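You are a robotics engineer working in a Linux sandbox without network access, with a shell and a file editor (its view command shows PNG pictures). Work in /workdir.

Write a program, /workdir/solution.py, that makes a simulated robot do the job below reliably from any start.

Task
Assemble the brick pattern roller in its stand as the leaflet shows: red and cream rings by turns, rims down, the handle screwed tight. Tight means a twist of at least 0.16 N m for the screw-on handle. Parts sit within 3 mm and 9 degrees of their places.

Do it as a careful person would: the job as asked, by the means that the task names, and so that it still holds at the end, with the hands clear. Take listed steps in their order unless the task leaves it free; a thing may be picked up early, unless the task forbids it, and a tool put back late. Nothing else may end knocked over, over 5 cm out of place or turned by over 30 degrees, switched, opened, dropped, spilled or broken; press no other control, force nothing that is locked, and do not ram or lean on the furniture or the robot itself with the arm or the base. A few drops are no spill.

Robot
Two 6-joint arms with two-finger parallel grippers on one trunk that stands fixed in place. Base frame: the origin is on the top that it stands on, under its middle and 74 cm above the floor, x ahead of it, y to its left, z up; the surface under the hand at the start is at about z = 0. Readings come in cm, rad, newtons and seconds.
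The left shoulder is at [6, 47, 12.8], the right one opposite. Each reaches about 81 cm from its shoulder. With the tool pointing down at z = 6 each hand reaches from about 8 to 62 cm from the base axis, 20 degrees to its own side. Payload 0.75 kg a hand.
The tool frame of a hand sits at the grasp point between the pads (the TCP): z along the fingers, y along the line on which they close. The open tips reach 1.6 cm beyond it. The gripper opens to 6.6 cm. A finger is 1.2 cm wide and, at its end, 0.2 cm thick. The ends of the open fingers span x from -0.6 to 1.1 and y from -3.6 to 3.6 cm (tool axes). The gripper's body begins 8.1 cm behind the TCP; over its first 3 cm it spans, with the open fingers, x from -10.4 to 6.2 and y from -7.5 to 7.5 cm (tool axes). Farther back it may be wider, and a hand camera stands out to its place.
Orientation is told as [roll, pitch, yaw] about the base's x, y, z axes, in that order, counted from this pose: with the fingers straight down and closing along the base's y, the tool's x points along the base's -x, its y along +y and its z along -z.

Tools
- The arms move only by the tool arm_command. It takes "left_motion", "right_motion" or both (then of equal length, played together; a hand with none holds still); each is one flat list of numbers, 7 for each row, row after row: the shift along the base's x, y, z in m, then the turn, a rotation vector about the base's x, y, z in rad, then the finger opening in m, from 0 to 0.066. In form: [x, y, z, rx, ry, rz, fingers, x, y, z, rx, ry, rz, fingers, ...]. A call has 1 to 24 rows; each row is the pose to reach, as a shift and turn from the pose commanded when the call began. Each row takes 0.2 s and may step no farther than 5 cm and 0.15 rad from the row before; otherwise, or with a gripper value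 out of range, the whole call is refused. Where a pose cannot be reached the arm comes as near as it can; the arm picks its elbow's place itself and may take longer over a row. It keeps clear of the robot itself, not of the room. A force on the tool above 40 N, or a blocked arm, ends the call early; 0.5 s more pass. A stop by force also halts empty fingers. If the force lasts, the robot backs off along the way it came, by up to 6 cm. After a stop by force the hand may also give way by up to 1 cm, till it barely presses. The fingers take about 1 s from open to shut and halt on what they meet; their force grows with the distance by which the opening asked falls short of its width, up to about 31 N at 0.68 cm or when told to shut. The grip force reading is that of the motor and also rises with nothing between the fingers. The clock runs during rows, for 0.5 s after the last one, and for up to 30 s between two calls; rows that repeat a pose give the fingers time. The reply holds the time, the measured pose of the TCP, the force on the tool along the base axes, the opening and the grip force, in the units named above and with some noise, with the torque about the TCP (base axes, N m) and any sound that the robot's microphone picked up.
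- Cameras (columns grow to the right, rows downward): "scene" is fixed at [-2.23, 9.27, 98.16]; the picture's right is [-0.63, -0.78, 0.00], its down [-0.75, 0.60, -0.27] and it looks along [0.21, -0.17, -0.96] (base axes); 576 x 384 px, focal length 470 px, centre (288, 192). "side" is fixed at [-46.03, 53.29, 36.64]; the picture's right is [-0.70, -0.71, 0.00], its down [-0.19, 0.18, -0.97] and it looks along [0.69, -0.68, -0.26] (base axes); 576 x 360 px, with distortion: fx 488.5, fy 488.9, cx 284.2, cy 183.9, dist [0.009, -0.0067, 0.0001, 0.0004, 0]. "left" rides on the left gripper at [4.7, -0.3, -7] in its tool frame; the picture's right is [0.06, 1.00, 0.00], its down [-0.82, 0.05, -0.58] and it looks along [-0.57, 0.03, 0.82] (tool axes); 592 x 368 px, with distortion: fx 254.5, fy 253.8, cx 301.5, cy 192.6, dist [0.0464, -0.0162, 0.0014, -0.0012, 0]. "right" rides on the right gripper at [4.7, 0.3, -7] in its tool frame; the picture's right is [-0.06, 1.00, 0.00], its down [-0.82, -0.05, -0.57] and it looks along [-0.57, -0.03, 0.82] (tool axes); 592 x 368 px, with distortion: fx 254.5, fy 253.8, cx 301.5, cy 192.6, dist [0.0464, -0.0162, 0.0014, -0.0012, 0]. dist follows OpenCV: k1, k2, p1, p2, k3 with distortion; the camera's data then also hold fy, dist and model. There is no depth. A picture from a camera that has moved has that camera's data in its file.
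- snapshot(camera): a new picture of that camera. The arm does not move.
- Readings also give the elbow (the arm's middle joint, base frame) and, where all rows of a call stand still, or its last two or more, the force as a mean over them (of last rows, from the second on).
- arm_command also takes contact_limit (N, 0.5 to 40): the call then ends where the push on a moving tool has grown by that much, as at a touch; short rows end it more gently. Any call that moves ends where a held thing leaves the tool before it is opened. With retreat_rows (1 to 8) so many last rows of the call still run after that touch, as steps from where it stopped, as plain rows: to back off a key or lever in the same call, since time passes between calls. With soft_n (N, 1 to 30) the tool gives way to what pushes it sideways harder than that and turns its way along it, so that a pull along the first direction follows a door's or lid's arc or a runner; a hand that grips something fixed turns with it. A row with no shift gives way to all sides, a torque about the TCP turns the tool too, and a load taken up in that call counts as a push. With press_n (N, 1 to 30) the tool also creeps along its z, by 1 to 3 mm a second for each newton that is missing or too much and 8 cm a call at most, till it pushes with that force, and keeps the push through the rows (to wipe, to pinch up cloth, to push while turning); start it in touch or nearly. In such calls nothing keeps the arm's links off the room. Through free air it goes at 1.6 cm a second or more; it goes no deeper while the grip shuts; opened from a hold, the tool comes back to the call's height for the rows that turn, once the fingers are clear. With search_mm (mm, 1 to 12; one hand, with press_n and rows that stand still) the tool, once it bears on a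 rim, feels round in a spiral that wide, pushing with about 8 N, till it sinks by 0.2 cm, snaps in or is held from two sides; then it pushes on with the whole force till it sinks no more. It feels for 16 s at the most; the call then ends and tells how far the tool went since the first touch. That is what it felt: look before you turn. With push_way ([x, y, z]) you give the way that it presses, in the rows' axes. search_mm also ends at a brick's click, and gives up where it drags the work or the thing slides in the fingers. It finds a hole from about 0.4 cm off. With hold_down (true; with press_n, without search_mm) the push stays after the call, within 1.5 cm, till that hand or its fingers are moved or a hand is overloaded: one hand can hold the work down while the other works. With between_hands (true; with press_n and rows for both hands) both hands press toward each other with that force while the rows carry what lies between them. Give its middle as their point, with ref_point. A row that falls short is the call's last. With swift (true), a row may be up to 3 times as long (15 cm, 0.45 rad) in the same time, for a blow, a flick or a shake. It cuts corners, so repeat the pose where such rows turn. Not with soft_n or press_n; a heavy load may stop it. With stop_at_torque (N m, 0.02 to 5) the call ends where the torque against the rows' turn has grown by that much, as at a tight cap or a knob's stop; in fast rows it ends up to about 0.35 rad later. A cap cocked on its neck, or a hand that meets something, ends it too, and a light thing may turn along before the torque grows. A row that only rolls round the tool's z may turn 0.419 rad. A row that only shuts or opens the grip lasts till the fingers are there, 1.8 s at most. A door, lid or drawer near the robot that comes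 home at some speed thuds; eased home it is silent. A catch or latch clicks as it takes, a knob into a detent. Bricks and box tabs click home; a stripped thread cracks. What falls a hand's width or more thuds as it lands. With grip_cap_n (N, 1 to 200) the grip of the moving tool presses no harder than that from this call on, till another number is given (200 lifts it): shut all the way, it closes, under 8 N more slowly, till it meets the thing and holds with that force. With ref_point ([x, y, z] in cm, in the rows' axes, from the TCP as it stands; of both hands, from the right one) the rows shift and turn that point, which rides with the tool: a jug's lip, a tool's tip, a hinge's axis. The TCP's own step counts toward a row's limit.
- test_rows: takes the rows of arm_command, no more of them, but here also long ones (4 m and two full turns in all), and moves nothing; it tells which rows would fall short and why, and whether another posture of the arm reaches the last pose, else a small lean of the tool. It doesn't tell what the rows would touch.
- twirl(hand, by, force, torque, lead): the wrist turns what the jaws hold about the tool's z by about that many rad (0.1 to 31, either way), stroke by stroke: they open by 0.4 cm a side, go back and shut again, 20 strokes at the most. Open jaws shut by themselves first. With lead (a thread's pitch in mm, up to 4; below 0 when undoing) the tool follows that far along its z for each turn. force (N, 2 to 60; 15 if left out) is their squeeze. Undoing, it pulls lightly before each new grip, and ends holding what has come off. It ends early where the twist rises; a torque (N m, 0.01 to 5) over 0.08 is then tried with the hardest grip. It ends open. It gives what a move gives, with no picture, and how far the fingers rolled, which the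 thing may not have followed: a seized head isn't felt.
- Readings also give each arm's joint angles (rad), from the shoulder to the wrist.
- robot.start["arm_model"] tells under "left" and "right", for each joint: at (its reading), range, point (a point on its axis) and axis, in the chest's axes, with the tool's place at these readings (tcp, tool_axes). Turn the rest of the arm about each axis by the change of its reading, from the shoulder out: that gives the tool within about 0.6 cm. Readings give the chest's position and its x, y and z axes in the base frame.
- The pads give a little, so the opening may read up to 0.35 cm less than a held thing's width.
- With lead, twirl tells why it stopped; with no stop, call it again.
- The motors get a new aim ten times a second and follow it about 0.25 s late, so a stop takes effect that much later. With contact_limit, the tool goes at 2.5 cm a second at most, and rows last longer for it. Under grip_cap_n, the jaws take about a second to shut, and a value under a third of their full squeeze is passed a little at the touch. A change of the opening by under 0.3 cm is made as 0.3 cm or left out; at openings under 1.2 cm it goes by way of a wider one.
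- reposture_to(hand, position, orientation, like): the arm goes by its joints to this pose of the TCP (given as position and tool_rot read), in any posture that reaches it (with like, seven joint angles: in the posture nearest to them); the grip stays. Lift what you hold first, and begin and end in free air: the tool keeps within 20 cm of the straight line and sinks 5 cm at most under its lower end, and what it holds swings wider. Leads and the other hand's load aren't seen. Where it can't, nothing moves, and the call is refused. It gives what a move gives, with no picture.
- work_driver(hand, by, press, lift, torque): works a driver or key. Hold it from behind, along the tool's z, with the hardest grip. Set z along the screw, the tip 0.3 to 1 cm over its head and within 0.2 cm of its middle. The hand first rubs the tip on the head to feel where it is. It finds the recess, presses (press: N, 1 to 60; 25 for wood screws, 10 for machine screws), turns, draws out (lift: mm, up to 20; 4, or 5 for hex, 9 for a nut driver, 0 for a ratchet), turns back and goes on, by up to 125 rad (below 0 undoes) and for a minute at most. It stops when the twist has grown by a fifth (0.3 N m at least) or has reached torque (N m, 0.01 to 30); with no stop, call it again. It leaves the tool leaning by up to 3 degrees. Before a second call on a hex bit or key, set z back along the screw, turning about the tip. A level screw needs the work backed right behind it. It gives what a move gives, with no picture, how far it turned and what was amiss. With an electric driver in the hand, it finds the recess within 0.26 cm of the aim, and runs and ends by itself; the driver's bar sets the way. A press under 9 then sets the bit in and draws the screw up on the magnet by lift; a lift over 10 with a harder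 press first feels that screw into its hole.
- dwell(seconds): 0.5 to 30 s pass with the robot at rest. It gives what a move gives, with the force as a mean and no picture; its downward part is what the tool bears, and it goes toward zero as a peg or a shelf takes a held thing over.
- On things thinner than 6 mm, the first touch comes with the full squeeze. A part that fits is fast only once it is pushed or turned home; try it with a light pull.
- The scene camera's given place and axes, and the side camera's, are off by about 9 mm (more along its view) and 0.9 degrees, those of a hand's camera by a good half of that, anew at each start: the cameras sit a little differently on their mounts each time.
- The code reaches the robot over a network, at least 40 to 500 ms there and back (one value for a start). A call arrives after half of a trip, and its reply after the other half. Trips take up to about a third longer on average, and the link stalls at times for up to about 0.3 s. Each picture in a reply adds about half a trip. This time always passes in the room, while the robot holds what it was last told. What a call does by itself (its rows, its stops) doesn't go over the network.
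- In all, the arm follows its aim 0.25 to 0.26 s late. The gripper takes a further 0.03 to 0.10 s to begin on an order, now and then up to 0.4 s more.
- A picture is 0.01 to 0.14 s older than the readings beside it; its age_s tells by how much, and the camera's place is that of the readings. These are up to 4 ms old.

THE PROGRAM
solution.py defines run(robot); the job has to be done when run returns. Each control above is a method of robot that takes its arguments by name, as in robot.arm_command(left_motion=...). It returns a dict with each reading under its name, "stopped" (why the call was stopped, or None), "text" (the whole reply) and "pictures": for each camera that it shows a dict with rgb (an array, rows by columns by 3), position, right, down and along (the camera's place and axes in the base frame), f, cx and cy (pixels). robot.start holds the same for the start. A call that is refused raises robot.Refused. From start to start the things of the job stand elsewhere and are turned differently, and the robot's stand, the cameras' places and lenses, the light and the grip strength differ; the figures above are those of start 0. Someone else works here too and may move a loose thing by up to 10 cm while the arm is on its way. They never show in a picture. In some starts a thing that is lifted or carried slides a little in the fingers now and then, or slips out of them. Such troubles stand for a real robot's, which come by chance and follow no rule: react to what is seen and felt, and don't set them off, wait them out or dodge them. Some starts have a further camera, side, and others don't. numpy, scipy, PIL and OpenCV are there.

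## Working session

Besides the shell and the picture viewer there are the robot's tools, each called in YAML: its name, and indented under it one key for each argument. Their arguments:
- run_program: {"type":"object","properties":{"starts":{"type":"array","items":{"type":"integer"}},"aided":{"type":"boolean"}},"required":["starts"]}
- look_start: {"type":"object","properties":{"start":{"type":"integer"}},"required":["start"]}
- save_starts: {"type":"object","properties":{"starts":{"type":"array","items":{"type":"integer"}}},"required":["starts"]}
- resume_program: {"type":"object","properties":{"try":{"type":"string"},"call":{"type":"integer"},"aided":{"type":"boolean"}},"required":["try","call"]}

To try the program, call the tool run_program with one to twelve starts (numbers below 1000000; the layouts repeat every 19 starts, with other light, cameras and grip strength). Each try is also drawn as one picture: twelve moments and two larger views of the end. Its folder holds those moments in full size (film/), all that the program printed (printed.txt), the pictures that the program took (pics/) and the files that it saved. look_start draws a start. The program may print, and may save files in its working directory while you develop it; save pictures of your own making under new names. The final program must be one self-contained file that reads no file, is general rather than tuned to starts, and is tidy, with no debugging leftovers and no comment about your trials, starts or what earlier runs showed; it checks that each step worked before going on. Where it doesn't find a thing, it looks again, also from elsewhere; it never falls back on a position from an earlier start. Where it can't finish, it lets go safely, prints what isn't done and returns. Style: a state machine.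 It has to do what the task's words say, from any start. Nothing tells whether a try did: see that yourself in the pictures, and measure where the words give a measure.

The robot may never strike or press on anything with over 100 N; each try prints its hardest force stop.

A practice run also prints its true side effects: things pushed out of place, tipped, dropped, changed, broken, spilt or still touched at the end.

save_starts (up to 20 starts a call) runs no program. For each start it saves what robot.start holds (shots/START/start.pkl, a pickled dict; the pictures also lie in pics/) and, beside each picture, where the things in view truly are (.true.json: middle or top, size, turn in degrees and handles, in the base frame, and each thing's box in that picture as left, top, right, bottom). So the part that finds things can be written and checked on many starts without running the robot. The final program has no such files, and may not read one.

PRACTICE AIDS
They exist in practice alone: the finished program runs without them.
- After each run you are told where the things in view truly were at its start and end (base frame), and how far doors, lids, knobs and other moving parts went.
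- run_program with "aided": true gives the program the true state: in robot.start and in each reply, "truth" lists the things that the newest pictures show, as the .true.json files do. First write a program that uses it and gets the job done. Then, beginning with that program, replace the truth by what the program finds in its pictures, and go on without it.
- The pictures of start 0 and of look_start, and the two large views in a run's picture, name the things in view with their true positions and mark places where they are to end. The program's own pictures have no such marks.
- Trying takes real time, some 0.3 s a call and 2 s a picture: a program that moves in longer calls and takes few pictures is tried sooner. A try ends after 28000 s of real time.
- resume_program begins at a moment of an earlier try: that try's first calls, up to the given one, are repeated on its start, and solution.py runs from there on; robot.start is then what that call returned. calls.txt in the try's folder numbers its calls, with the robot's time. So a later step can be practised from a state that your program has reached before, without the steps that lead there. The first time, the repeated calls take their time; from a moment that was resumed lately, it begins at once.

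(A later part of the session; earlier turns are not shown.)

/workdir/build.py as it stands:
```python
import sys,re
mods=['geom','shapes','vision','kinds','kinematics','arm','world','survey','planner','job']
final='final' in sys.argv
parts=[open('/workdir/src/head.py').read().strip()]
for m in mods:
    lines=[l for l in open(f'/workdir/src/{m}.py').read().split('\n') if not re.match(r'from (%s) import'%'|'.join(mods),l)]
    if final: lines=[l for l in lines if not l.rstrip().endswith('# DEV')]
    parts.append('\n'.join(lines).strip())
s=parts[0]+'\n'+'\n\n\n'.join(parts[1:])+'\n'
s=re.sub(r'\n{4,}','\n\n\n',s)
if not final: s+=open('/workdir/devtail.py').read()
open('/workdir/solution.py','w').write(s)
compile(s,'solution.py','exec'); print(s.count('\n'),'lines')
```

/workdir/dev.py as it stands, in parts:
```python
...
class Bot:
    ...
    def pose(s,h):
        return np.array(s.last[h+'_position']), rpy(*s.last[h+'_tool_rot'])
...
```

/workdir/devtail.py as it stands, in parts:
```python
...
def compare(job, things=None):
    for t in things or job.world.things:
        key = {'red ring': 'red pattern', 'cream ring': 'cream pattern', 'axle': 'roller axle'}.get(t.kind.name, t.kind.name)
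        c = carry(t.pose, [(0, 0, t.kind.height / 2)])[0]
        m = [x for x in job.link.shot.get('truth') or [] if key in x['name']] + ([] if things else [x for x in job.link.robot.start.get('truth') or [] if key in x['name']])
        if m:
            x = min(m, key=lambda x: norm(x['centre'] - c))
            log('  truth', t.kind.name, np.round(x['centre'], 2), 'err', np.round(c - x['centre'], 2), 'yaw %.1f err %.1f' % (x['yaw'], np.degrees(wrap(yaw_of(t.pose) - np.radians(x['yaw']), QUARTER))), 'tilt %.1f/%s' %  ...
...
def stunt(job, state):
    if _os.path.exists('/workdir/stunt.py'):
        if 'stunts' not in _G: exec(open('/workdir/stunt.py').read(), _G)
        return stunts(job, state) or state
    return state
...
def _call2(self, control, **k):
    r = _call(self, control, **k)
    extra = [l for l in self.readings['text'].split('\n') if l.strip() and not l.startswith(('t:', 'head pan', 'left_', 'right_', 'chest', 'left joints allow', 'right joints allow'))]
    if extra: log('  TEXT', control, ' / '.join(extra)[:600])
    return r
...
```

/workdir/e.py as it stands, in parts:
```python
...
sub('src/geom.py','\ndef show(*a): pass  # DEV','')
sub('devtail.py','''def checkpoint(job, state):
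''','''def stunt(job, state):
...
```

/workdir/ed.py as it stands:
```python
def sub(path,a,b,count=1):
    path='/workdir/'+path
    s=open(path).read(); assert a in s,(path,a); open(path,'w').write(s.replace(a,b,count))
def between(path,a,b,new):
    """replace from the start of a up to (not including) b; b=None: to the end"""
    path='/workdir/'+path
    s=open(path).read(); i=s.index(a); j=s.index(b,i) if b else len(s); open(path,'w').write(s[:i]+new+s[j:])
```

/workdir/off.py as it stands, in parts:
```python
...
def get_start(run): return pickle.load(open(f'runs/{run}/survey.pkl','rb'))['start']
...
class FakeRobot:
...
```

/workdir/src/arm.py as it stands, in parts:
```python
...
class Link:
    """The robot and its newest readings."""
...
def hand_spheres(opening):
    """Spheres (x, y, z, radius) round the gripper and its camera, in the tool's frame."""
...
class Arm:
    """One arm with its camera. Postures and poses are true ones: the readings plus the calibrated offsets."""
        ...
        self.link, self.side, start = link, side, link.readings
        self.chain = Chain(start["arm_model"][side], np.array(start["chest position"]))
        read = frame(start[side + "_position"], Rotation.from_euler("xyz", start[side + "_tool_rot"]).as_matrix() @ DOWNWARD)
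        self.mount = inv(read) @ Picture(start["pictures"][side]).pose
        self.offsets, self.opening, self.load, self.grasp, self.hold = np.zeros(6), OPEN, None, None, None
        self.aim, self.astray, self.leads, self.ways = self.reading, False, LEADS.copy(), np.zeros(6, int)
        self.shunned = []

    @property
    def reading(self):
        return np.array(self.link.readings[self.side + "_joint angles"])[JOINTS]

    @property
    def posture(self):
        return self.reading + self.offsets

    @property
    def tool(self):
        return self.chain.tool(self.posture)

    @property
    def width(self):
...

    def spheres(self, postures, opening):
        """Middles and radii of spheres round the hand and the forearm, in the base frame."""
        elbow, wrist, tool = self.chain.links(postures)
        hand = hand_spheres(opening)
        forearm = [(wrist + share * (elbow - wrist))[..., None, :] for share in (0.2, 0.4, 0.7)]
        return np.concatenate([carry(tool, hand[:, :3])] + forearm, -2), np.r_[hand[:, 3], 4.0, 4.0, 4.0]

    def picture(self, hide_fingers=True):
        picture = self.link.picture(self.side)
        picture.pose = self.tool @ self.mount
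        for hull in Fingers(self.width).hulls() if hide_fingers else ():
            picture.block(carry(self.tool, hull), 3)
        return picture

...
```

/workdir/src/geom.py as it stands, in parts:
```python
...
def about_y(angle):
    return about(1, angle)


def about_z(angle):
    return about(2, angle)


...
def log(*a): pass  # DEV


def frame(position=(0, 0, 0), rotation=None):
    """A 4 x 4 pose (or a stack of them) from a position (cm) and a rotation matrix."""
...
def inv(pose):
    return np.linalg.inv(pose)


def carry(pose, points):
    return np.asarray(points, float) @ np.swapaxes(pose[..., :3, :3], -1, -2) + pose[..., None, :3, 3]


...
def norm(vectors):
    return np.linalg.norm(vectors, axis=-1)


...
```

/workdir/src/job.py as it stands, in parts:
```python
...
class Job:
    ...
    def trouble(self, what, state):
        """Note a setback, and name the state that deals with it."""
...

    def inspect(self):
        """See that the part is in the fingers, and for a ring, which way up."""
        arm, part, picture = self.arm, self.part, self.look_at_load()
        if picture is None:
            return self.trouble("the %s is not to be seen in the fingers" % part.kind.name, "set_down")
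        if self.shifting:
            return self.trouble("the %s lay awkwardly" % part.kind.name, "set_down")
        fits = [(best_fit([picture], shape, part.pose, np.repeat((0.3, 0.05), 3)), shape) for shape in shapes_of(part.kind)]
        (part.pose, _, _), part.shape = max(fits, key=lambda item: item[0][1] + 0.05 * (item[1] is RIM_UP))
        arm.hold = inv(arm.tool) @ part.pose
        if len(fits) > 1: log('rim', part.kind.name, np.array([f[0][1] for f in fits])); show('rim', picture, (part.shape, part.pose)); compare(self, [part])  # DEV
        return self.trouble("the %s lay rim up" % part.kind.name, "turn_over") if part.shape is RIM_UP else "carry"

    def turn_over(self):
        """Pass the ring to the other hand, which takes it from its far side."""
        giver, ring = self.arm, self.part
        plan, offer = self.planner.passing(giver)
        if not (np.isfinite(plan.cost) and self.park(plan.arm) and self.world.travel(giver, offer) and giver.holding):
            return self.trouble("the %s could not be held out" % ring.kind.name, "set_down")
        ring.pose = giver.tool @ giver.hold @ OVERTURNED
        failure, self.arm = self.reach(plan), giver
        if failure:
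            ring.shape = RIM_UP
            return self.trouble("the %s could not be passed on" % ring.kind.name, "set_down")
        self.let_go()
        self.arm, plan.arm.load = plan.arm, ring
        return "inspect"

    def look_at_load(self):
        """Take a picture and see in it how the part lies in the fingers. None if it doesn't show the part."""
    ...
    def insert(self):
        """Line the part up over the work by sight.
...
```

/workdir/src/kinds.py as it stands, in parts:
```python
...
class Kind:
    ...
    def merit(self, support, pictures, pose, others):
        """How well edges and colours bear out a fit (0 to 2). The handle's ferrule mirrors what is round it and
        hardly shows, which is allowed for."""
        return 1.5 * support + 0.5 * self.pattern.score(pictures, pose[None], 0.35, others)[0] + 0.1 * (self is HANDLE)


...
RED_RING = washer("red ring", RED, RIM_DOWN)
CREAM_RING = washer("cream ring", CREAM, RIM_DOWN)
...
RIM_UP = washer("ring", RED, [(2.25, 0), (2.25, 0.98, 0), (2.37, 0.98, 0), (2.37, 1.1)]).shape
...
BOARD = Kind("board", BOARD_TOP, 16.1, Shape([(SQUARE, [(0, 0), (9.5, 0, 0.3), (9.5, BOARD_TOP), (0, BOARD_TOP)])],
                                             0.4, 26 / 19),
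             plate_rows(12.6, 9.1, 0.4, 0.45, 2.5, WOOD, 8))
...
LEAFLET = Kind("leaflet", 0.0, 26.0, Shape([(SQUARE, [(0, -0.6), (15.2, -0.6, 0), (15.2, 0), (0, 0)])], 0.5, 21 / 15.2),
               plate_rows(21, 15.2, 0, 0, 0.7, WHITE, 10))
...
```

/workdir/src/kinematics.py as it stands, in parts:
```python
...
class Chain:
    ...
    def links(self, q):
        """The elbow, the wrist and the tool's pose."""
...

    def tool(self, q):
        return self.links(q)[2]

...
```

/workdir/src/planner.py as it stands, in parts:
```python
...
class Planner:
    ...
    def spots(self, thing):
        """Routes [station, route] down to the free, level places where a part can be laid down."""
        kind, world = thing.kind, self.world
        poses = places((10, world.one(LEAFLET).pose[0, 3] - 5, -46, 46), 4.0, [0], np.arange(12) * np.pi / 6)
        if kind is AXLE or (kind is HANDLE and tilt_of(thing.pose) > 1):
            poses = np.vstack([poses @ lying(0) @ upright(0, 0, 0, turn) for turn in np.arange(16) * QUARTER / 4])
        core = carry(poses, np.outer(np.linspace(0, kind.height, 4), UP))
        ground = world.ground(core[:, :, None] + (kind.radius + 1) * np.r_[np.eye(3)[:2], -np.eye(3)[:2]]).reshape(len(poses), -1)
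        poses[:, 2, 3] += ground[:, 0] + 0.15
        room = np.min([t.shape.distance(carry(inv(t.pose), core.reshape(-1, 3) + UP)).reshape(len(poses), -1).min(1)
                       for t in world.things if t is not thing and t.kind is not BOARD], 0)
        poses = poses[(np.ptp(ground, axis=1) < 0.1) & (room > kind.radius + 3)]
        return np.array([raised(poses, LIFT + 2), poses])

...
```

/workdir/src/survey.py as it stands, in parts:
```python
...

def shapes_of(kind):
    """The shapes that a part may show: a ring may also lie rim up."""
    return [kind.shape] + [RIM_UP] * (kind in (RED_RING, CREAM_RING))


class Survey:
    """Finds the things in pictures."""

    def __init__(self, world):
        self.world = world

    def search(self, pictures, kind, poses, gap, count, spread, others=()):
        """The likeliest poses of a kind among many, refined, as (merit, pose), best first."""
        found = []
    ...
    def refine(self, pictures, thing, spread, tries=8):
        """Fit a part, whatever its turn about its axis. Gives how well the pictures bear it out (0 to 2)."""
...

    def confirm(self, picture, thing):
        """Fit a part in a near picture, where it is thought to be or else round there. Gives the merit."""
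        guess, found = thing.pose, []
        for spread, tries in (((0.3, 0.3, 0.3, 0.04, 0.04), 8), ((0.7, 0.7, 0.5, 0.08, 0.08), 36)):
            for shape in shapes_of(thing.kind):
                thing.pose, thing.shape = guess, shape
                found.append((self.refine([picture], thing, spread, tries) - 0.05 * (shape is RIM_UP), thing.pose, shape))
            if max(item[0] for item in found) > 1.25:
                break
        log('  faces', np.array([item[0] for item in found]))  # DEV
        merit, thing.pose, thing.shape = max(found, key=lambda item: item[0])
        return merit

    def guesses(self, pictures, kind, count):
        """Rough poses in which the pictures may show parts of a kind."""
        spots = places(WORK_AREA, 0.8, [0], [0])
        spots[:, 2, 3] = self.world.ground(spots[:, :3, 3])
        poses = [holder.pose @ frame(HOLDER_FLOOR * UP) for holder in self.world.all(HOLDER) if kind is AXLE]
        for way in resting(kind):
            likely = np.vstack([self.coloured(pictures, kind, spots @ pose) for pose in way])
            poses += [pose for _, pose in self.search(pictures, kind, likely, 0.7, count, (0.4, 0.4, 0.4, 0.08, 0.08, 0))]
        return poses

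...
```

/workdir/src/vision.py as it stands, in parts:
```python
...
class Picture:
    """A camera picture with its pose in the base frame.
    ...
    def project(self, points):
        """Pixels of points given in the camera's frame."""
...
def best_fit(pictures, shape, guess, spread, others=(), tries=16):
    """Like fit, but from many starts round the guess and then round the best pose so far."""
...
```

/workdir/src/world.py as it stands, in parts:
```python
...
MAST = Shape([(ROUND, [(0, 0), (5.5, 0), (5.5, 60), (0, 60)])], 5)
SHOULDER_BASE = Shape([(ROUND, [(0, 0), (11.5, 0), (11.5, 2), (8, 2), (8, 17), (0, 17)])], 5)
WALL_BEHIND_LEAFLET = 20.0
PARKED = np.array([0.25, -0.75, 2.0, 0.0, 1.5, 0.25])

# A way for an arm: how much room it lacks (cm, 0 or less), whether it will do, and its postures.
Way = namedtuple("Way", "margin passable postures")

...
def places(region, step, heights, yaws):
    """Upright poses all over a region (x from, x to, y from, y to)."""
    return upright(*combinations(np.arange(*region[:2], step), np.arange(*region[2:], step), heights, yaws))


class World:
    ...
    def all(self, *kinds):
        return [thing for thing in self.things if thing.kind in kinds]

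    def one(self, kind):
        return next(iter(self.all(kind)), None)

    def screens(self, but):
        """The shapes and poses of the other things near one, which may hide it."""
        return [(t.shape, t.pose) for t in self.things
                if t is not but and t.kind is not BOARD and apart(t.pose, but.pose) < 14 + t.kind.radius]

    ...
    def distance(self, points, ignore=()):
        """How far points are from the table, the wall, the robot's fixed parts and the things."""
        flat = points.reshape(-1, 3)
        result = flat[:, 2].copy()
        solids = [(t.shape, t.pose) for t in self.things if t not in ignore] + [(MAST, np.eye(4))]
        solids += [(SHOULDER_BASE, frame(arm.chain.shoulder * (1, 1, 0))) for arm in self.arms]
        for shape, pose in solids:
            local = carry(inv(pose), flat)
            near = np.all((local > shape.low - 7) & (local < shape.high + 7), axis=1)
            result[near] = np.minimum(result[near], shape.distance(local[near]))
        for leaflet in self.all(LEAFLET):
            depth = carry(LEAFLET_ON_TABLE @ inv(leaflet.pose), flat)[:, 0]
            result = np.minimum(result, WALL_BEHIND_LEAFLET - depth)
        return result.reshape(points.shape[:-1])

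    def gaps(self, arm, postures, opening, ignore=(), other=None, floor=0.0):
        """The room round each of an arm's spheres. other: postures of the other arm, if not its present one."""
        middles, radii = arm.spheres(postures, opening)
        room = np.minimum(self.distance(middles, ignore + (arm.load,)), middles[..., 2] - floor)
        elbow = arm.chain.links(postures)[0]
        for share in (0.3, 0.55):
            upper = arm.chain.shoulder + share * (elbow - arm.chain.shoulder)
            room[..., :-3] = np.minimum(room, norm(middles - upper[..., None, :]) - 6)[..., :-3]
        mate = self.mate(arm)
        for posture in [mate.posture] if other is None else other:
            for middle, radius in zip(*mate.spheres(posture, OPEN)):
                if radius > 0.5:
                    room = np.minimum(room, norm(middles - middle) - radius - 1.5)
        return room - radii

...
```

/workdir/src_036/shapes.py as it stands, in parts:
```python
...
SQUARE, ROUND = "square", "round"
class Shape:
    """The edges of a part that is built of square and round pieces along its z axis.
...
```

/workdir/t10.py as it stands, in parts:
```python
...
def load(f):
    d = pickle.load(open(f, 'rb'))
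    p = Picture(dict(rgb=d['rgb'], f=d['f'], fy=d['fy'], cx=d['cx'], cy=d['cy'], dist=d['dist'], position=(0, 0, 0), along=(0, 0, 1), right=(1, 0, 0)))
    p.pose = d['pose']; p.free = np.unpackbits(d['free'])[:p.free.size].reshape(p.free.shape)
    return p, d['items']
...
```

```bash
cd /workdir; python - <<'E'
from ed import *
sub('devtail.py',"'left joints allow', 'right joints allow'))]","'left joints allow', 'right joints allow', 'hardest press', 'stops '))]")
E
n=$(grep -n 'leant on' runs/040_start3000/log.txt | head -1 | cut -d: -f1); sed -n "$((n-12)),$((n+4))p" runs/040_start3000/log.txt | grep -v miss | cut -c1-260; grep -l 'leant on' runs/*/log.txt; grep -h 'leant on' runs/*/log.txt | cut -c1-160 | head
```

```text
1074 travel right height 0 margin 0.00 True [ 1.277  0.315  1.247 -0.124  1.911 -0.579]
1078 travel right height 0 margin 0.00 True [ 0.25 -0.75  2.    0.    1.5   0.25]
1083 leaflet [(2.24, ([45.656, -9.1  , 13.662])), (1.18, ([45.529,  5.217, 13.667])), (1.06, ([ 45.053, -25.649,  13.449])), (0.71, ([62.653, -8.879, 13.568]))]
1083 holder [0.4, 0.21, 0.19, 0.11]
1083   part * cream ring 1.46 0.68 [20.9 16.3  1.1] 1
1083   part * end disc 1.37 0.68 [ 11.5 -19.    0.9] 1
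1083   part * handle 1.08 0.57 [ 11.5 -28.    0.8] 2
1083   part  handle 0.78 0.59 [ 10.2 -32.1   2.9] 95
1083   part  handle 0.74 0.61 [ 25.5 -27.1  -1.5] 5
1083 travel left height 0 margin 0.00 True [ 1.207 -0.933  2.366  0.068  1.495 -1.964]
1102   TEXT arm_command the left upper arm leant on something, up to 47 N / hardest press of base, trunk or arm so far: 47 N / stops so far: 1 / stopped in row 24 (left hand): the arm was blocked (upper arm on something outside); the commanded pose is now the 
1102 travel left height 0 margin 0.00 True [ 1.248 -0.578  2.117  0.103  1.815 -0.59 ]
1105   TEXT arm_command hardest press of base, trunk or arm so far: 47 N / stops so far: 1
1105   part * red ring 1.24 0.79 [ 3.3 30.6  0.8] 1
runs/040_start3000/log.txt
1102   TEXT arm_command the left upper arm leant on something, up to 47 N / hardest press of base, trunk or arm so far: 47 N / stops so far: 1 / stopped in row 
```

```bash
cd /workdir; python - <<'E'
import pickle,numpy as np,sys
sys.path.insert(0,'src')
from off import *
raw=pickle.load(open('runs/040_start3000/raw.pkl','rb'))
st=get_start('040_start3000'); link=Link(FakeRobot(st)); a=Arm(link,'left')
for i,r in enumerate(raw):
    if r[0]=='left' and not r[6]:
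        print(i,'from',r[2],'aim',r[3][-1],'got',r[4]); print([np.round(x,1) if x.ndim==1 else np.round(x[:3,3],1) for x in a.chain.links(r[4])])
print(a.chain.limits.T, a.chain.upper, a.chain.fore,a.chain.hand)
# range of shoulder joint used in all runs
import glob
lo=[]
for f in glob.glob('runs/03[0-9]_*/raw.pkl')+glob.glob('runs/040_*/raw.pkl'):
    R=pickle.load(open(f,'rb')); Q=np.vstack([r[3] for r in R]); k=Q[:,1].argmin(); lo.append((round(Q[k,1],2),round(Q[k,0],2),f[5:18]))
print(sorted(lo)[:25])
E
ls runs/040_start3000/film | head -3; ls start0/pics
```

```text
374 from [ 0.239 -0.754  2.011  0.024  1.491  0.241] aim [ 0.961 -0.901  2.283  0.083  1.484 -1.425] got [ 0.922 -0.89   2.281  0.079  1.487 -1.428]
[array([-5.8, 62.6, 36.3]), array([12. , 39.1, 41.7]), array([13.9, 34. , 22.5])]
[[-2.974 -1.735  0.115 -2.974  0.15  -2.974]
 [ 2.974  1.142  3.027  2.974  2.119  2.974]] [ 5.955 -0.001 30.   ] 30.00244323384348 19.9728265400769
[(-1.23, -0.29, '036_start12/r'), (-0.9, 0.96, '040_start3000'), (-0.85, 1.05, '031_start17/r'), (-0.82, 1.2, '040_start3001'), (-0.8, 1.48, '038_start2002'), (-0.78, 0.2, '030_start2/ra'), (-0.78, 0.23, '031_start18/r'), (-0.78, 0.23, '036_start1015'), (-0.78, 0.26, '030_start6/ra'), (-0.78, 1.05, '037_start2001'), (-0.78, 1.26, '040_start3006'), (-0.77, 0.22, '037_start2003'), (-0.77, 0.23, '030_start10/r'), (-0.77, 0.23, '030_start5/ra'), (-0.77, 0.23, '030_start8/ra'), (-0.77, 0.23, '036_start1019'), (-0.77, 0.23, '037_start2005'), (-0.77, 0.23, '040_start3002'), (-0.77, 0.24, '031_start12/r'), (-0.77, 0.24, '031_start13/r'), (-0.77, 0.24, '031_start14/r'), (-0.77, 0.24, '032_start12/r'), (-0.77, 0.24, '036_start1024'), (-0.77, 0.24, '037_start2008'), (-0.77, 0.25, '037_start2009')]
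00_0s.png
01_49s.png
02_119s.png
000_left.json
000_left.png
000_right.json
000_right.png
000_scene.json
000_scene.png
000_side.json
000_side.png
```

View /workdir/runs/040_start3000/film.png

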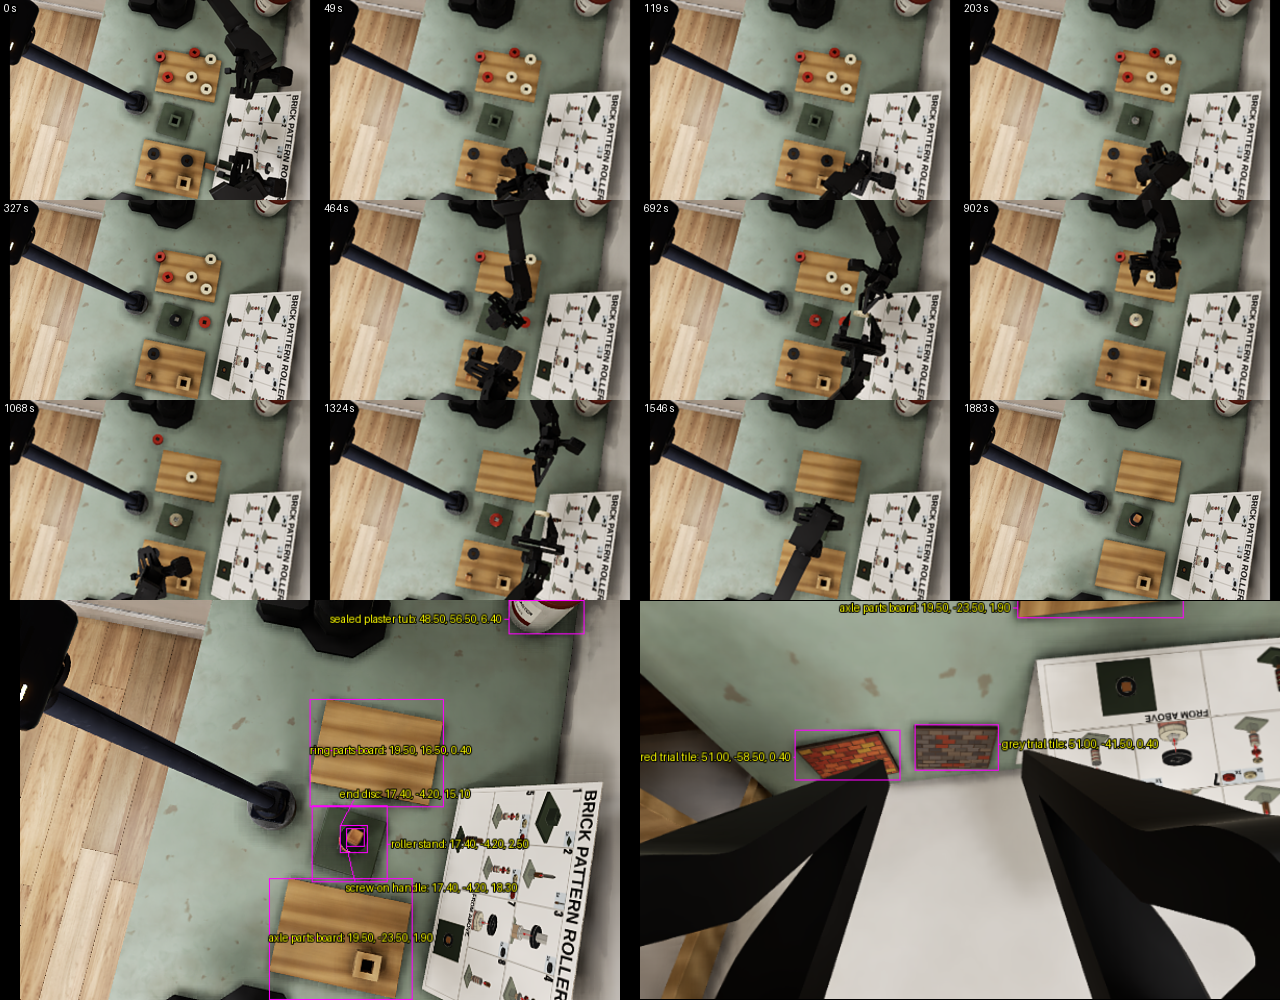

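```bash
cd /workdir; python - <<'E'
import pickle,numpy as np,sys,glob
sys.path.insert(0,'src')
from off import *
st=get_start('040_start3000'); link=Link(FakeRobot(st)); A={s:Arm(link,s) for s in ('left','right')}
out=[]
for f in glob.glob('runs/03[0-9]_*/raw.pkl')+glob.glob('runs/040_*/raw.pkl'):
    R=pickle.load(open(f,'rb')); row=[f[5:18]]
    for s,a in A.items():
        Q=[r[3] for r in R if r[0]==s]
        if not Q: row+=[0,0,0]; continue
        Q=np.vstack(Q); e=a.chain.links(Q)[0]; m,rad=a.spheres(Q,6.6); g=1 if s=='left' else -1
        row+=[round((g*e[:,1]).max(),1),round((g*m[...,1]+rad).max(),1),round(e[:,0].min(),1)]
    out.append(row)
for k,n in ((1,'L elbow y'),(2,'L hand y'),(4,'R elbow y'),(5,'R hand y')):
    v=sorted([(r[k],r[0]) for r in out])[::-1]; print(n,v[:6],np.median([x[0] for x in v]))
print('elbow x',sorted(r[3] for r in out)[:4],sorted(r[6] for r in out)[:4])
ims=[]
for s in range(19):
    T={x['name']:x for f in glob.glob(f'shots/{s}/pics/*.true.json') for x in json.load(open(f))['things']}
    print(s,T['ring parts board']['centre'][:2],[(T[k]['centre'],T[k]['size']) for k in T if 'tub' in k or (s<2 and 'tile' in k)],end=' | ')
E
ls shots/*/pics/*side.png | head -20
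```

```text
L elbow y [(64.3, '038_start2002'), (63.2, '040_start3000'), (60.8, '040_start3005'), (60.4, '037_start2005'), (59.9, '036_start1023'), (59.1, '030_start7/ra')] 53.25
L hand y [(71.8, '040_start3005'), (60.9, '038_start2002'), (60.0, '040_start3000'), (56.2, '036_start1023'), (56.1, '037_start2005'), (55.8, '030_start7/ra')] 53.2
R elbow y [(65.0, '036_start12/r'), (63.6, '040_start3001'), (63.2, '031_start17/r'), (63.1, '040_start3006'), (62.9, '037_start2001'), (61.7, '037_start2007')] 57.4
R hand y [(62.7, '036_start1020'), (61.0, '030_start8/ra'), (60.8, '036_start12/r'), (60.7, '031_start16/r'), (59.4, '031_start17/r'), (59.2, '040_start3001')] 54.2
elbow x [-10.5, -10.3, -10.2, -10.2] [-19.2, -10.3, -10.3, -10.3]
0 [19.5, 16.5] [([51.0, -41.5, 0.4], [13.0, 9.0, 0.8])] | 1 [19.7, 17.6] [([51.0, -41.5, 0.4], [13.0, 9.0, 0.8])] | 2 [29.5, 11.5] [] | 3 [14.5, 21.5] [([43.5, 61.5, 6.4], [13.4, 13.4, 12.7])] | 4 [24.5, 11.5] [] | 5 [24.5, 16.5] [] | 6 [19.5, 16.5] [] | 7 [24.5, 21.5] [([53.5, 61.5, 6.4], [13.4, 13.4, 12.7])] | 8 [24.5, 16.5] [] | 9 [29.5, 16.5] [] | 10 [19.5, 21.5] [([48.5, 61.5, 6.4], [13.4, 13.4, 12.7])] | 11 [20.0, 16.8] [] | 12 [24.5, 11.5] [] | 13 [19.5, 16.5] [] | 14 [20.0, 17.7] [] | 15 [19.5, 21.5] [([48.5, 61.5, 6.4], [13.4, 13.4, 12.7])] | 16 [19.5, 21.5] [] | 17 [19.5, 16.5] [] | 18 [19.5, 21.5] [([48.5, 61.5, 6.4], [13.4, 13.4, 12.7])] | shots/0/pics/000_side.png
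shots/1/pics/000_side.png
shots/10/pics/000_side.png
shots/11/pics/000_side.png
shots/119/pics/000_side.png
shots/12/pics/000_side.png
shots/120/pics/000_side.png
shots/121/pics/000_side.png
shots/122/pics/000_side.png
shots/123/pics/000_side.png
shots/124/pics/000_side.png
shots/125/pics/000_side.png
shots/126/pics/000_side.png
shots/127/pics/000_side.png
shots/128/pics/000_side.png
shots/129/pics/000_side.png
shots/13/pics/000_side.png
shots/130/pics/000_side.png
shots/131/pics/000_side.png
shots/132/pics/000_side.png
```

```bash
cd /workdir; python - <<'E'
import sys; sys.path.insert(0,'src')
from off import *
ims=[]
for s in (4,2):
    st=load(s); p=Picture(st['pictures']['scene']); T={x['name']:x for f in glob.glob(f'shots/{s}/pics/*.true.json') for x in json.load(open(f))['things']}
    im=cv2.resize(p.rgb,None,fx=1.3,fy=1.3)
    for y in (50,55,60,65,70,-50,-60,-70):
        P=np.column_stack([np.linspace(-25,70,96),np.full(96,y),np.zeros(96)])
        for u,v in p.project(carry(inv(p.pose),P))*1.3: cv2.circle(im,(int(u),int(v)),1,(255,0,255) if y%10 else (0,255,255),-1)
    ims.append(im)
run='040_start3004'
fs=sorted(glob.glob(f'runs/{run}/pics/*_left.json'))
best=sorted(fs,key=lambda f:-json.load(open(f))['along'][1])[:1]+[fs[0]]
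for f in best:
    j=json.load(open(f)); j['rgb']=np.array(Image.open(f[:-4]+'png'))[...,:3]; p=Picture(j); im=cv2.resize(p.rgb,ims[0].shape[1::-1]); k=np.array(ims[0].shape[1::-1])/p.size
    for y in (55,60,65,70):
        P=carry(inv(p.pose),np.column_stack([np.linspace(-25,70,96),np.full(96,y),np.zeros(96)])); P=P[P[:,2]>5]
        for u,v in p.project(P)*k: cv2.circle(im,(int(u),int(v)),1,(255,0,255) if y%10 else (0,255,255),-1)
    ims.append(im)
cv2.imwrite('v/m.png',np.vstack([np.hstack(ims[:2]),np.hstack(ims[2:])])[...,::-1])
E
```

```text
(no output)
```

View /workdir/v/m.png

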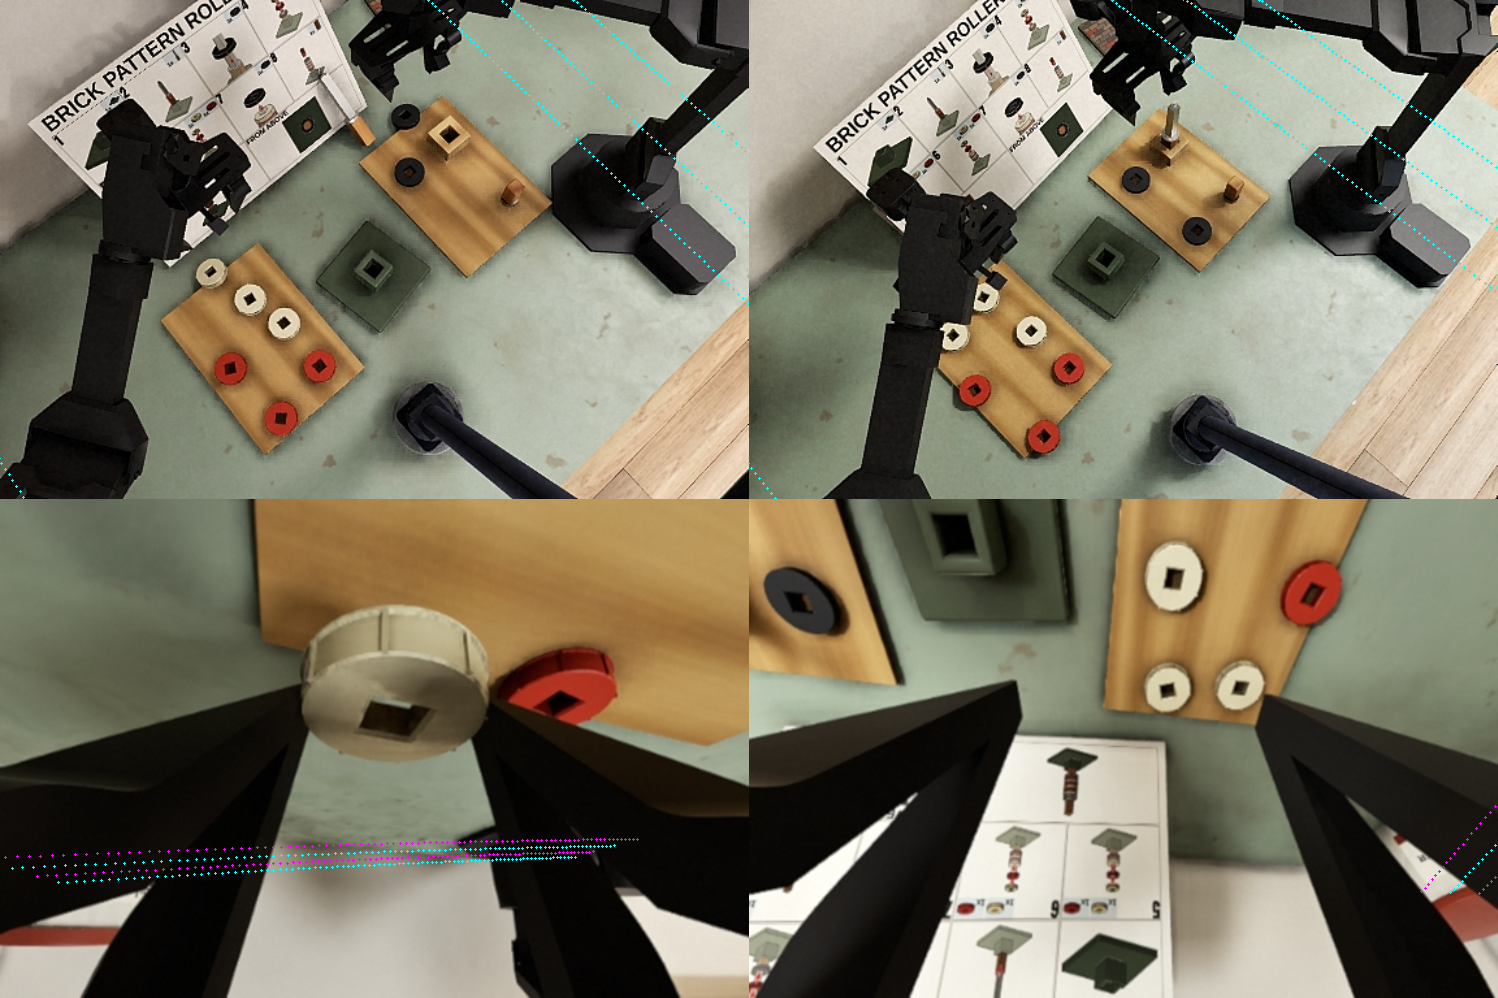

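```bash
cd /workdir; cat > e.py <<'E'
from ed import *
J='src/job.py'; S='src/survey.py'; W='src/world.py'
between(S,'def shapes_of(','class Survey:','''def rim_up(picture, ring):
    """Whether a near picture shows a ring with its rim on top."""
    usual, turned = (best_fit([picture], shape, ring.pose, np.repeat((0.3, 0.05), 3))[1] for shape in (ring.kind.shape, RIM_UP))
    log('rim', ring.kind.name, np.array([usual, turned]))  # DEV
    return turned > usual


''')
between(S,'    def confirm(','    def guesses(','''    def confirm(self, picture, thing):
        """Fit a part in a near picture, where it is thought to be or else round there. Gives the merit."""
        guess, found = thing.pose, []
        for spread, tries in (((0.3, 0.3, 0.3, 0.04, 0.04), 8), ((0.7, 0.7, 0.5, 0.08, 0.08), 36)):
            thing.pose = guess
            found.append((self.refine([picture], thing, spread, tries), thing.pose))
            if found[-1][0] > 1.25:
                break
        merit, thing.pose = max(found, key=lambda item: item[0])
        return merit

''')
between(J,'    def inspect(','    def turn_over(','''    def inspect(self):
        """See that the part is in the fingers, and for a ring, which way up."""
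        part, picture = self.part, self.look_at_load()
        compare(self, [part])  # DEV
        if picture is None:
            return self.trouble("the %s is not to be seen in the fingers" % part.kind.name, "set_down")
        if self.shifting:
            return self.trouble("the %s lay awkwardly" % part.kind.name, "set_down")
        if part.kind in (RED_RING, CREAM_RING) and rim_up(picture, part):
            return self.trouble("the %s lay rim up" % part.kind.name, "turn_over")
        return "carry"

''')
sub(J,'''            ring.shape = RIM_UP
''','')
sub('src/kinematics.py','''    def tool(self, q):''','''    def crook(self, q):
        """The top of the upper arm, where it bends forward to the elbow."""
        return self.shoulder + self.upper[2] * (about_z(self.sense * q[..., 0]) @ about_y(q[..., 1]))[..., 2]

    def tool(self, q):''')
between('src/arm.py','    def spheres(','    def picture(self, hide','''    def spheres(self, postures, opening):
        """Middles and radii of spheres round the hand and, the last four, round the arm, in the base frame."""
        elbow, wrist, tool = self.chain.links(postures)
        hand = hand_spheres(opening)
        limb = np.stack([wrist + share * (elbow - wrist) for share in (0.2, 0.4, 0.7)] + [self.chain.crook(postures)], -2)
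        return np.concatenate([carry(tool, hand[:, :3]), limb], -2), np.r_[hand[:, 3], np.full(4, 4.0)]

''')
sub(W,'room[..., :-3] = np.minimum(room, norm(middles - upper[..., None, :]) - 6)[..., :-3]','room[..., :-4] = np.minimum(room, norm(middles - upper[..., None, :]) - 6)[..., :-4]')
sub(W,'''WALL_BEHIND_LEAFLET = 20.0
''','''WALL_BEHIND_LEAFLET = 20.0
# The room's corner on the left, from midway between the boards: the wall's y, and a space that is kept clear.
WALL_ON_THE_LEFT = 71.0
CORNER, CORNER_AT = Shape([(ROUND, [(0, 0), (10, 0), (10, 15), (0, 15)])], 5), np.array([29, 60, 0])
''')
sub(W,'''        """How far points are from the table, the wall, the robot's fixed parts and the things."""
        flat = points.reshape(-1, 3)
        result = flat[:, 2].copy()
        solids = [(t.shape, t.pose) for t in self.things if t not in ignore] + [(MAST, np.eye(4))]
''','''        """How far points are from the table, the walls, the robot's fixed parts and the things."""
        flat, middle = points.reshape(-1, 3), self.middle
        result = np.minimum(flat[:, 2], middle[1] + WALL_ON_THE_LEFT - flat[:, 1])
        solids = [(t.shape, t.pose) for t in self.things if t not in ignore] + [(MAST, np.eye(4)), (CORNER, frame(middle + CORNER_AT))]
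''')
sub(W,'''    def screens(self''','''    @property
    def middle(self):
        """The point midway between the boards; till they are found, a cautious guess."""
        return np.mean([board.pose[:3, 3] for board in self.all(BOARD)] or [(20, -10, 0)], 0)

    def screens(self''')
sub('src/planner.py','''poses = places((10, world.one(LEAFLET).pose[0, 3] - 5, -46, 46), 4.0, [0], np.arange(12) * np.pi / 6)''','''region = (10, world.one(LEAFLET).pose[0, 3] - 5, world.middle[1] - 36, world.middle[1] + 42)
        poses = places(region, 4.0, [0], np.arange(12) * np.pi / 6)''')
E
OMP_NUM_THREADS=1 python t17.py 0 > v/before0.txt & OMP_NUM_THREADS=1 python t17.py 1 > v/before1.txt; wait; python e.py; OMP_NUM_THREADS=1 python t17.py 0 > v/after0.txt & OMP_NUM_THREADS=1 python t17.py 1 > v/after1.txt; wait; cat v/after?.txt | sort -n; diff v/before0.txt v/after0.txt; diff v/before1.txt v/after1.txt; cat t18.py
```

```text
0 [17. -2.] r5.0 r4.7 l4.7 r4.8 l5.2 l5.1 l5.4 l5.2 r5.0 r4.2 turn r4.8 1.6
1 [18. -2.] linf(6.9) r4.6 l5.5 l4.3 l5.1 l4.4 l5.3 l5.1 r4.9 r4.1 turn r4.8 1.6
2 [28. -9.] r4.5 r4.2 l4.3 r3.8 r4.2 r4.0 l4.4 l4.7 r4.5 r2.7 turn r1.3 3.1
3 [14.  4.] r7.5 l5.4 l4.9 l3.8 l5.4 l5.3 l5.9 l5.3 r6.7 r6.2 turn l5.4 1.6
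4 [21. -8.] r5.8 r3.4 l5.4 r3.9 l5.1 r3.8 l5.1 r4.3 r4.5 r2.8 turn r1.4 3.1
5 [22. -3.] r5.2 r4.1 l4.4 l4.3 l4.5 l4.4 l4.5 l4.4 r4.6 r2.9 turn r1.9 3.1
6 [17. -6.] r5.2 r4.2 l4.9 r3.7 l5.4 l5.2 l5.4 l5.2 r4.7 r3.8 turn r4.0 1.6
7 [22.  3.] r4.5 r4.3 l4.0 l3.0 l3.8 l4.2 l4.4 l4.4 r4.7 r3.8 turn l1.8 3.1
8 [22. -2.] linf(1.8) r4.2 l4.7 l4.4 l4.6 l4.5 l4.6 l4.5 r4.7 r2.9 turn r2.2 3.1
9 [27. -4.] r4.4 r3.9 l4.3 l3.3 l4.4 l3.9 l4.4 r4.0 r4.6 r2.7 turn r1.6 3.1
10 [17.  1.] r5.1 l4.8 l5.5 l4.3 l5.1 l4.8 l5.1 l5.1 r5.5 r4.9 turn l4.9 1.6
11 [18. -4.] r9.2 r4.6 l5.4 r4.5 l5.3 l4.5 l5.2 r5.2 r4.8 r3.9 turn r4.1 1.6
12 [ 23. -10.] r5.8 r4.2 l5.3 r3.3 l5.1 r4.2 l5.0 l4.7 r4.5 r2.7 turn r1.3 3.1
13 [18. -5.] linf(2.8) r4.5 l4.8 l4.3 l5.2 r4.5 l5.1 r4.8 r4.8 r3.6 turn r2.9 3.1
14 [16. -3.] r5.1 r4.5 l5.6 r3.8 l5.2 l5.3 l5.3 l5.3 r5.2 r4.5 turn r5.0 1.6
15 [16. -1.] r5.3 r5.1 l5.6 l4.5 l5.3 l4.6 l5.3 l5.2 r5.5 r4.8 turn l6.3 1.6
16 [16.  2.] r8.4 l4.8 l4.9 l4.2 l5.3 l4.9 l5.2 l5.2 r5.9 r5.3 turn l5.2 1.6
17 [17. -4.] r5.2 r4.5 l4.8 l4.5 l5.2 r4.6 l5.2 l5.2 r4.9 r3.9 turn r4.1 1.6
18 [17.  2.] r6.2 l4.6 l4.5 l3.8 l4.3 l4.2 l4.9 l4.8 l5.2 r5.0 turn l4.7 1.6
from off import *
import job
s=int(sys.argv[1]); kind=KINDS[sys.argv[2]]; mode=sys.argv[3] if len(sys.argv)>3 else ''
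arms,W=true_world(s); j=job.Job.__new__(job.Job); j.world=W; j.threaded=False; pl=Planner(W)
j.done={AXLE:0,RED_RING:2,HANDLE:9}[kind]
W.things=[t for t in W.things if t.kind in (STAND,BOARD,HOLDER,LEAFLET)]
if j.done: j.roller=Thing(AXLE,W.one(STAND).pose@frame(1.8*UP)); W.things.append(j.roller)
ys=np.arange(42,-45,-4); print(kind.name,mode,'stand',W.one(STAND).pose[:2,3]); print('   '+''.join('%4d'%y for y in ys))
for x in (-6,-4,-2,0,2,4,6,9,12,50,55,60) if kind is not AXLE else (14,20,26,32,38,44,50,56):
    row=''
    for y in ys:
        p=upright(x,y,0,0.3); p[2,3]=W.ground(p[None,:3,3])[0]
        if mode: p=p@lying(float(mode))
        core=carry(p,np.outer(np.linspace(0,kind.height,5),UP))+(0,0,3.5*(not mode)+1.2)
        if W.distance(core,tuple(W.all(BOARD))).min()<kind.radius: row+='   .'; continue
        t=Thing(kind,p); W.things.append(t)
        c=pl.transfer(t,HOLDS[kind],j.routes()).cost
        sh=pl.transfer(t,SHIFTING_HOLDS[kind]).cost if c>12 else 0
        arm=min(arms,key=lambda a:norm(p[:3,3]-a.chain.shoulder)); o=W.mate(arm)
        v=W.viewpoint(arm,p[:3,3],(0,0,0.5,26),floor=LOOKING_FLOOR,other=[PARKED]) is not None
        W.things.remove(t)
        row+='%4s'%(('' if v else '?')+('%d'%c if c<12 else 's' if np.isfinite(sh) else 'X'))
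    print('%3d'%x+row,flush=True)
```

```bash
cd /workdir; mv stunt.py stunt_off.py; python build.py; rm -rf src_041; cp -r src src_041
OMP_NUM_THREADS=1 python t18.py 4 "red ring" | head -12
```

```text
2044 lines
red ring  stand [21.4 -8.2]
     42  38  34  30  26  22  18  14  10   6   2  -2  -6 -10 -14 -18 -22 -26 -30 -34 -38 -42
 -6   X   X   X   X   X   X   X   X   X   X   .   .   X   X   X   X   X   X   X   X   X   X
 -4   X   X   X   9   9   s   X   X   X   .   .   .   .   X   X   X  11   8   8   X   X   X
 -2   .   X   X   7   8   9  10   s   X   .   .   .   .   X  11   8   7   7   7   X   X   .
  0   .   X   X   6   6   7   8  10   s   .   .   .   .   9   8   7   7   6   6   X   X   .
  2   .   .   X   6   6   6   7   7  10   .   .   .   .   7   7   6   6   6   6   X   .   .
  4   .   .   X   5   5   5   6   6   7   .   .   .   .   6   6   6   6   5   5   X   .   .
  6   .   .   X   5   5   5   5   6   6   8   .   .   7   6   6   5   5   5   5   X   .   .
  9   .   .   s   5   5   5   5   5   6   6   6   6   8   6   5   4   4   4   4   X   .   .
 12   .   X   6   5   5   5   4   4   4   5   6   s   X  11   4   5   3   3   3   5   X   .
 50   .   5   5   5   5   5   5   .   .   .   .   .   .   .   .   .   .   .   5   4   3   4
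Traceback (most recent call last):
  File "/workdir/t18.py", line 23, in <module>
    print('%3d'%x+row,flush=True)
    ~~~~~^^^^^^^^^^^^^^^^^^^^^^^^
BrokenPipeError: [Errno 32] Broken pipe
Exception ignored on flushing sys.stdout:
BrokenPipeError: [Errno 32] Broken pipe
```

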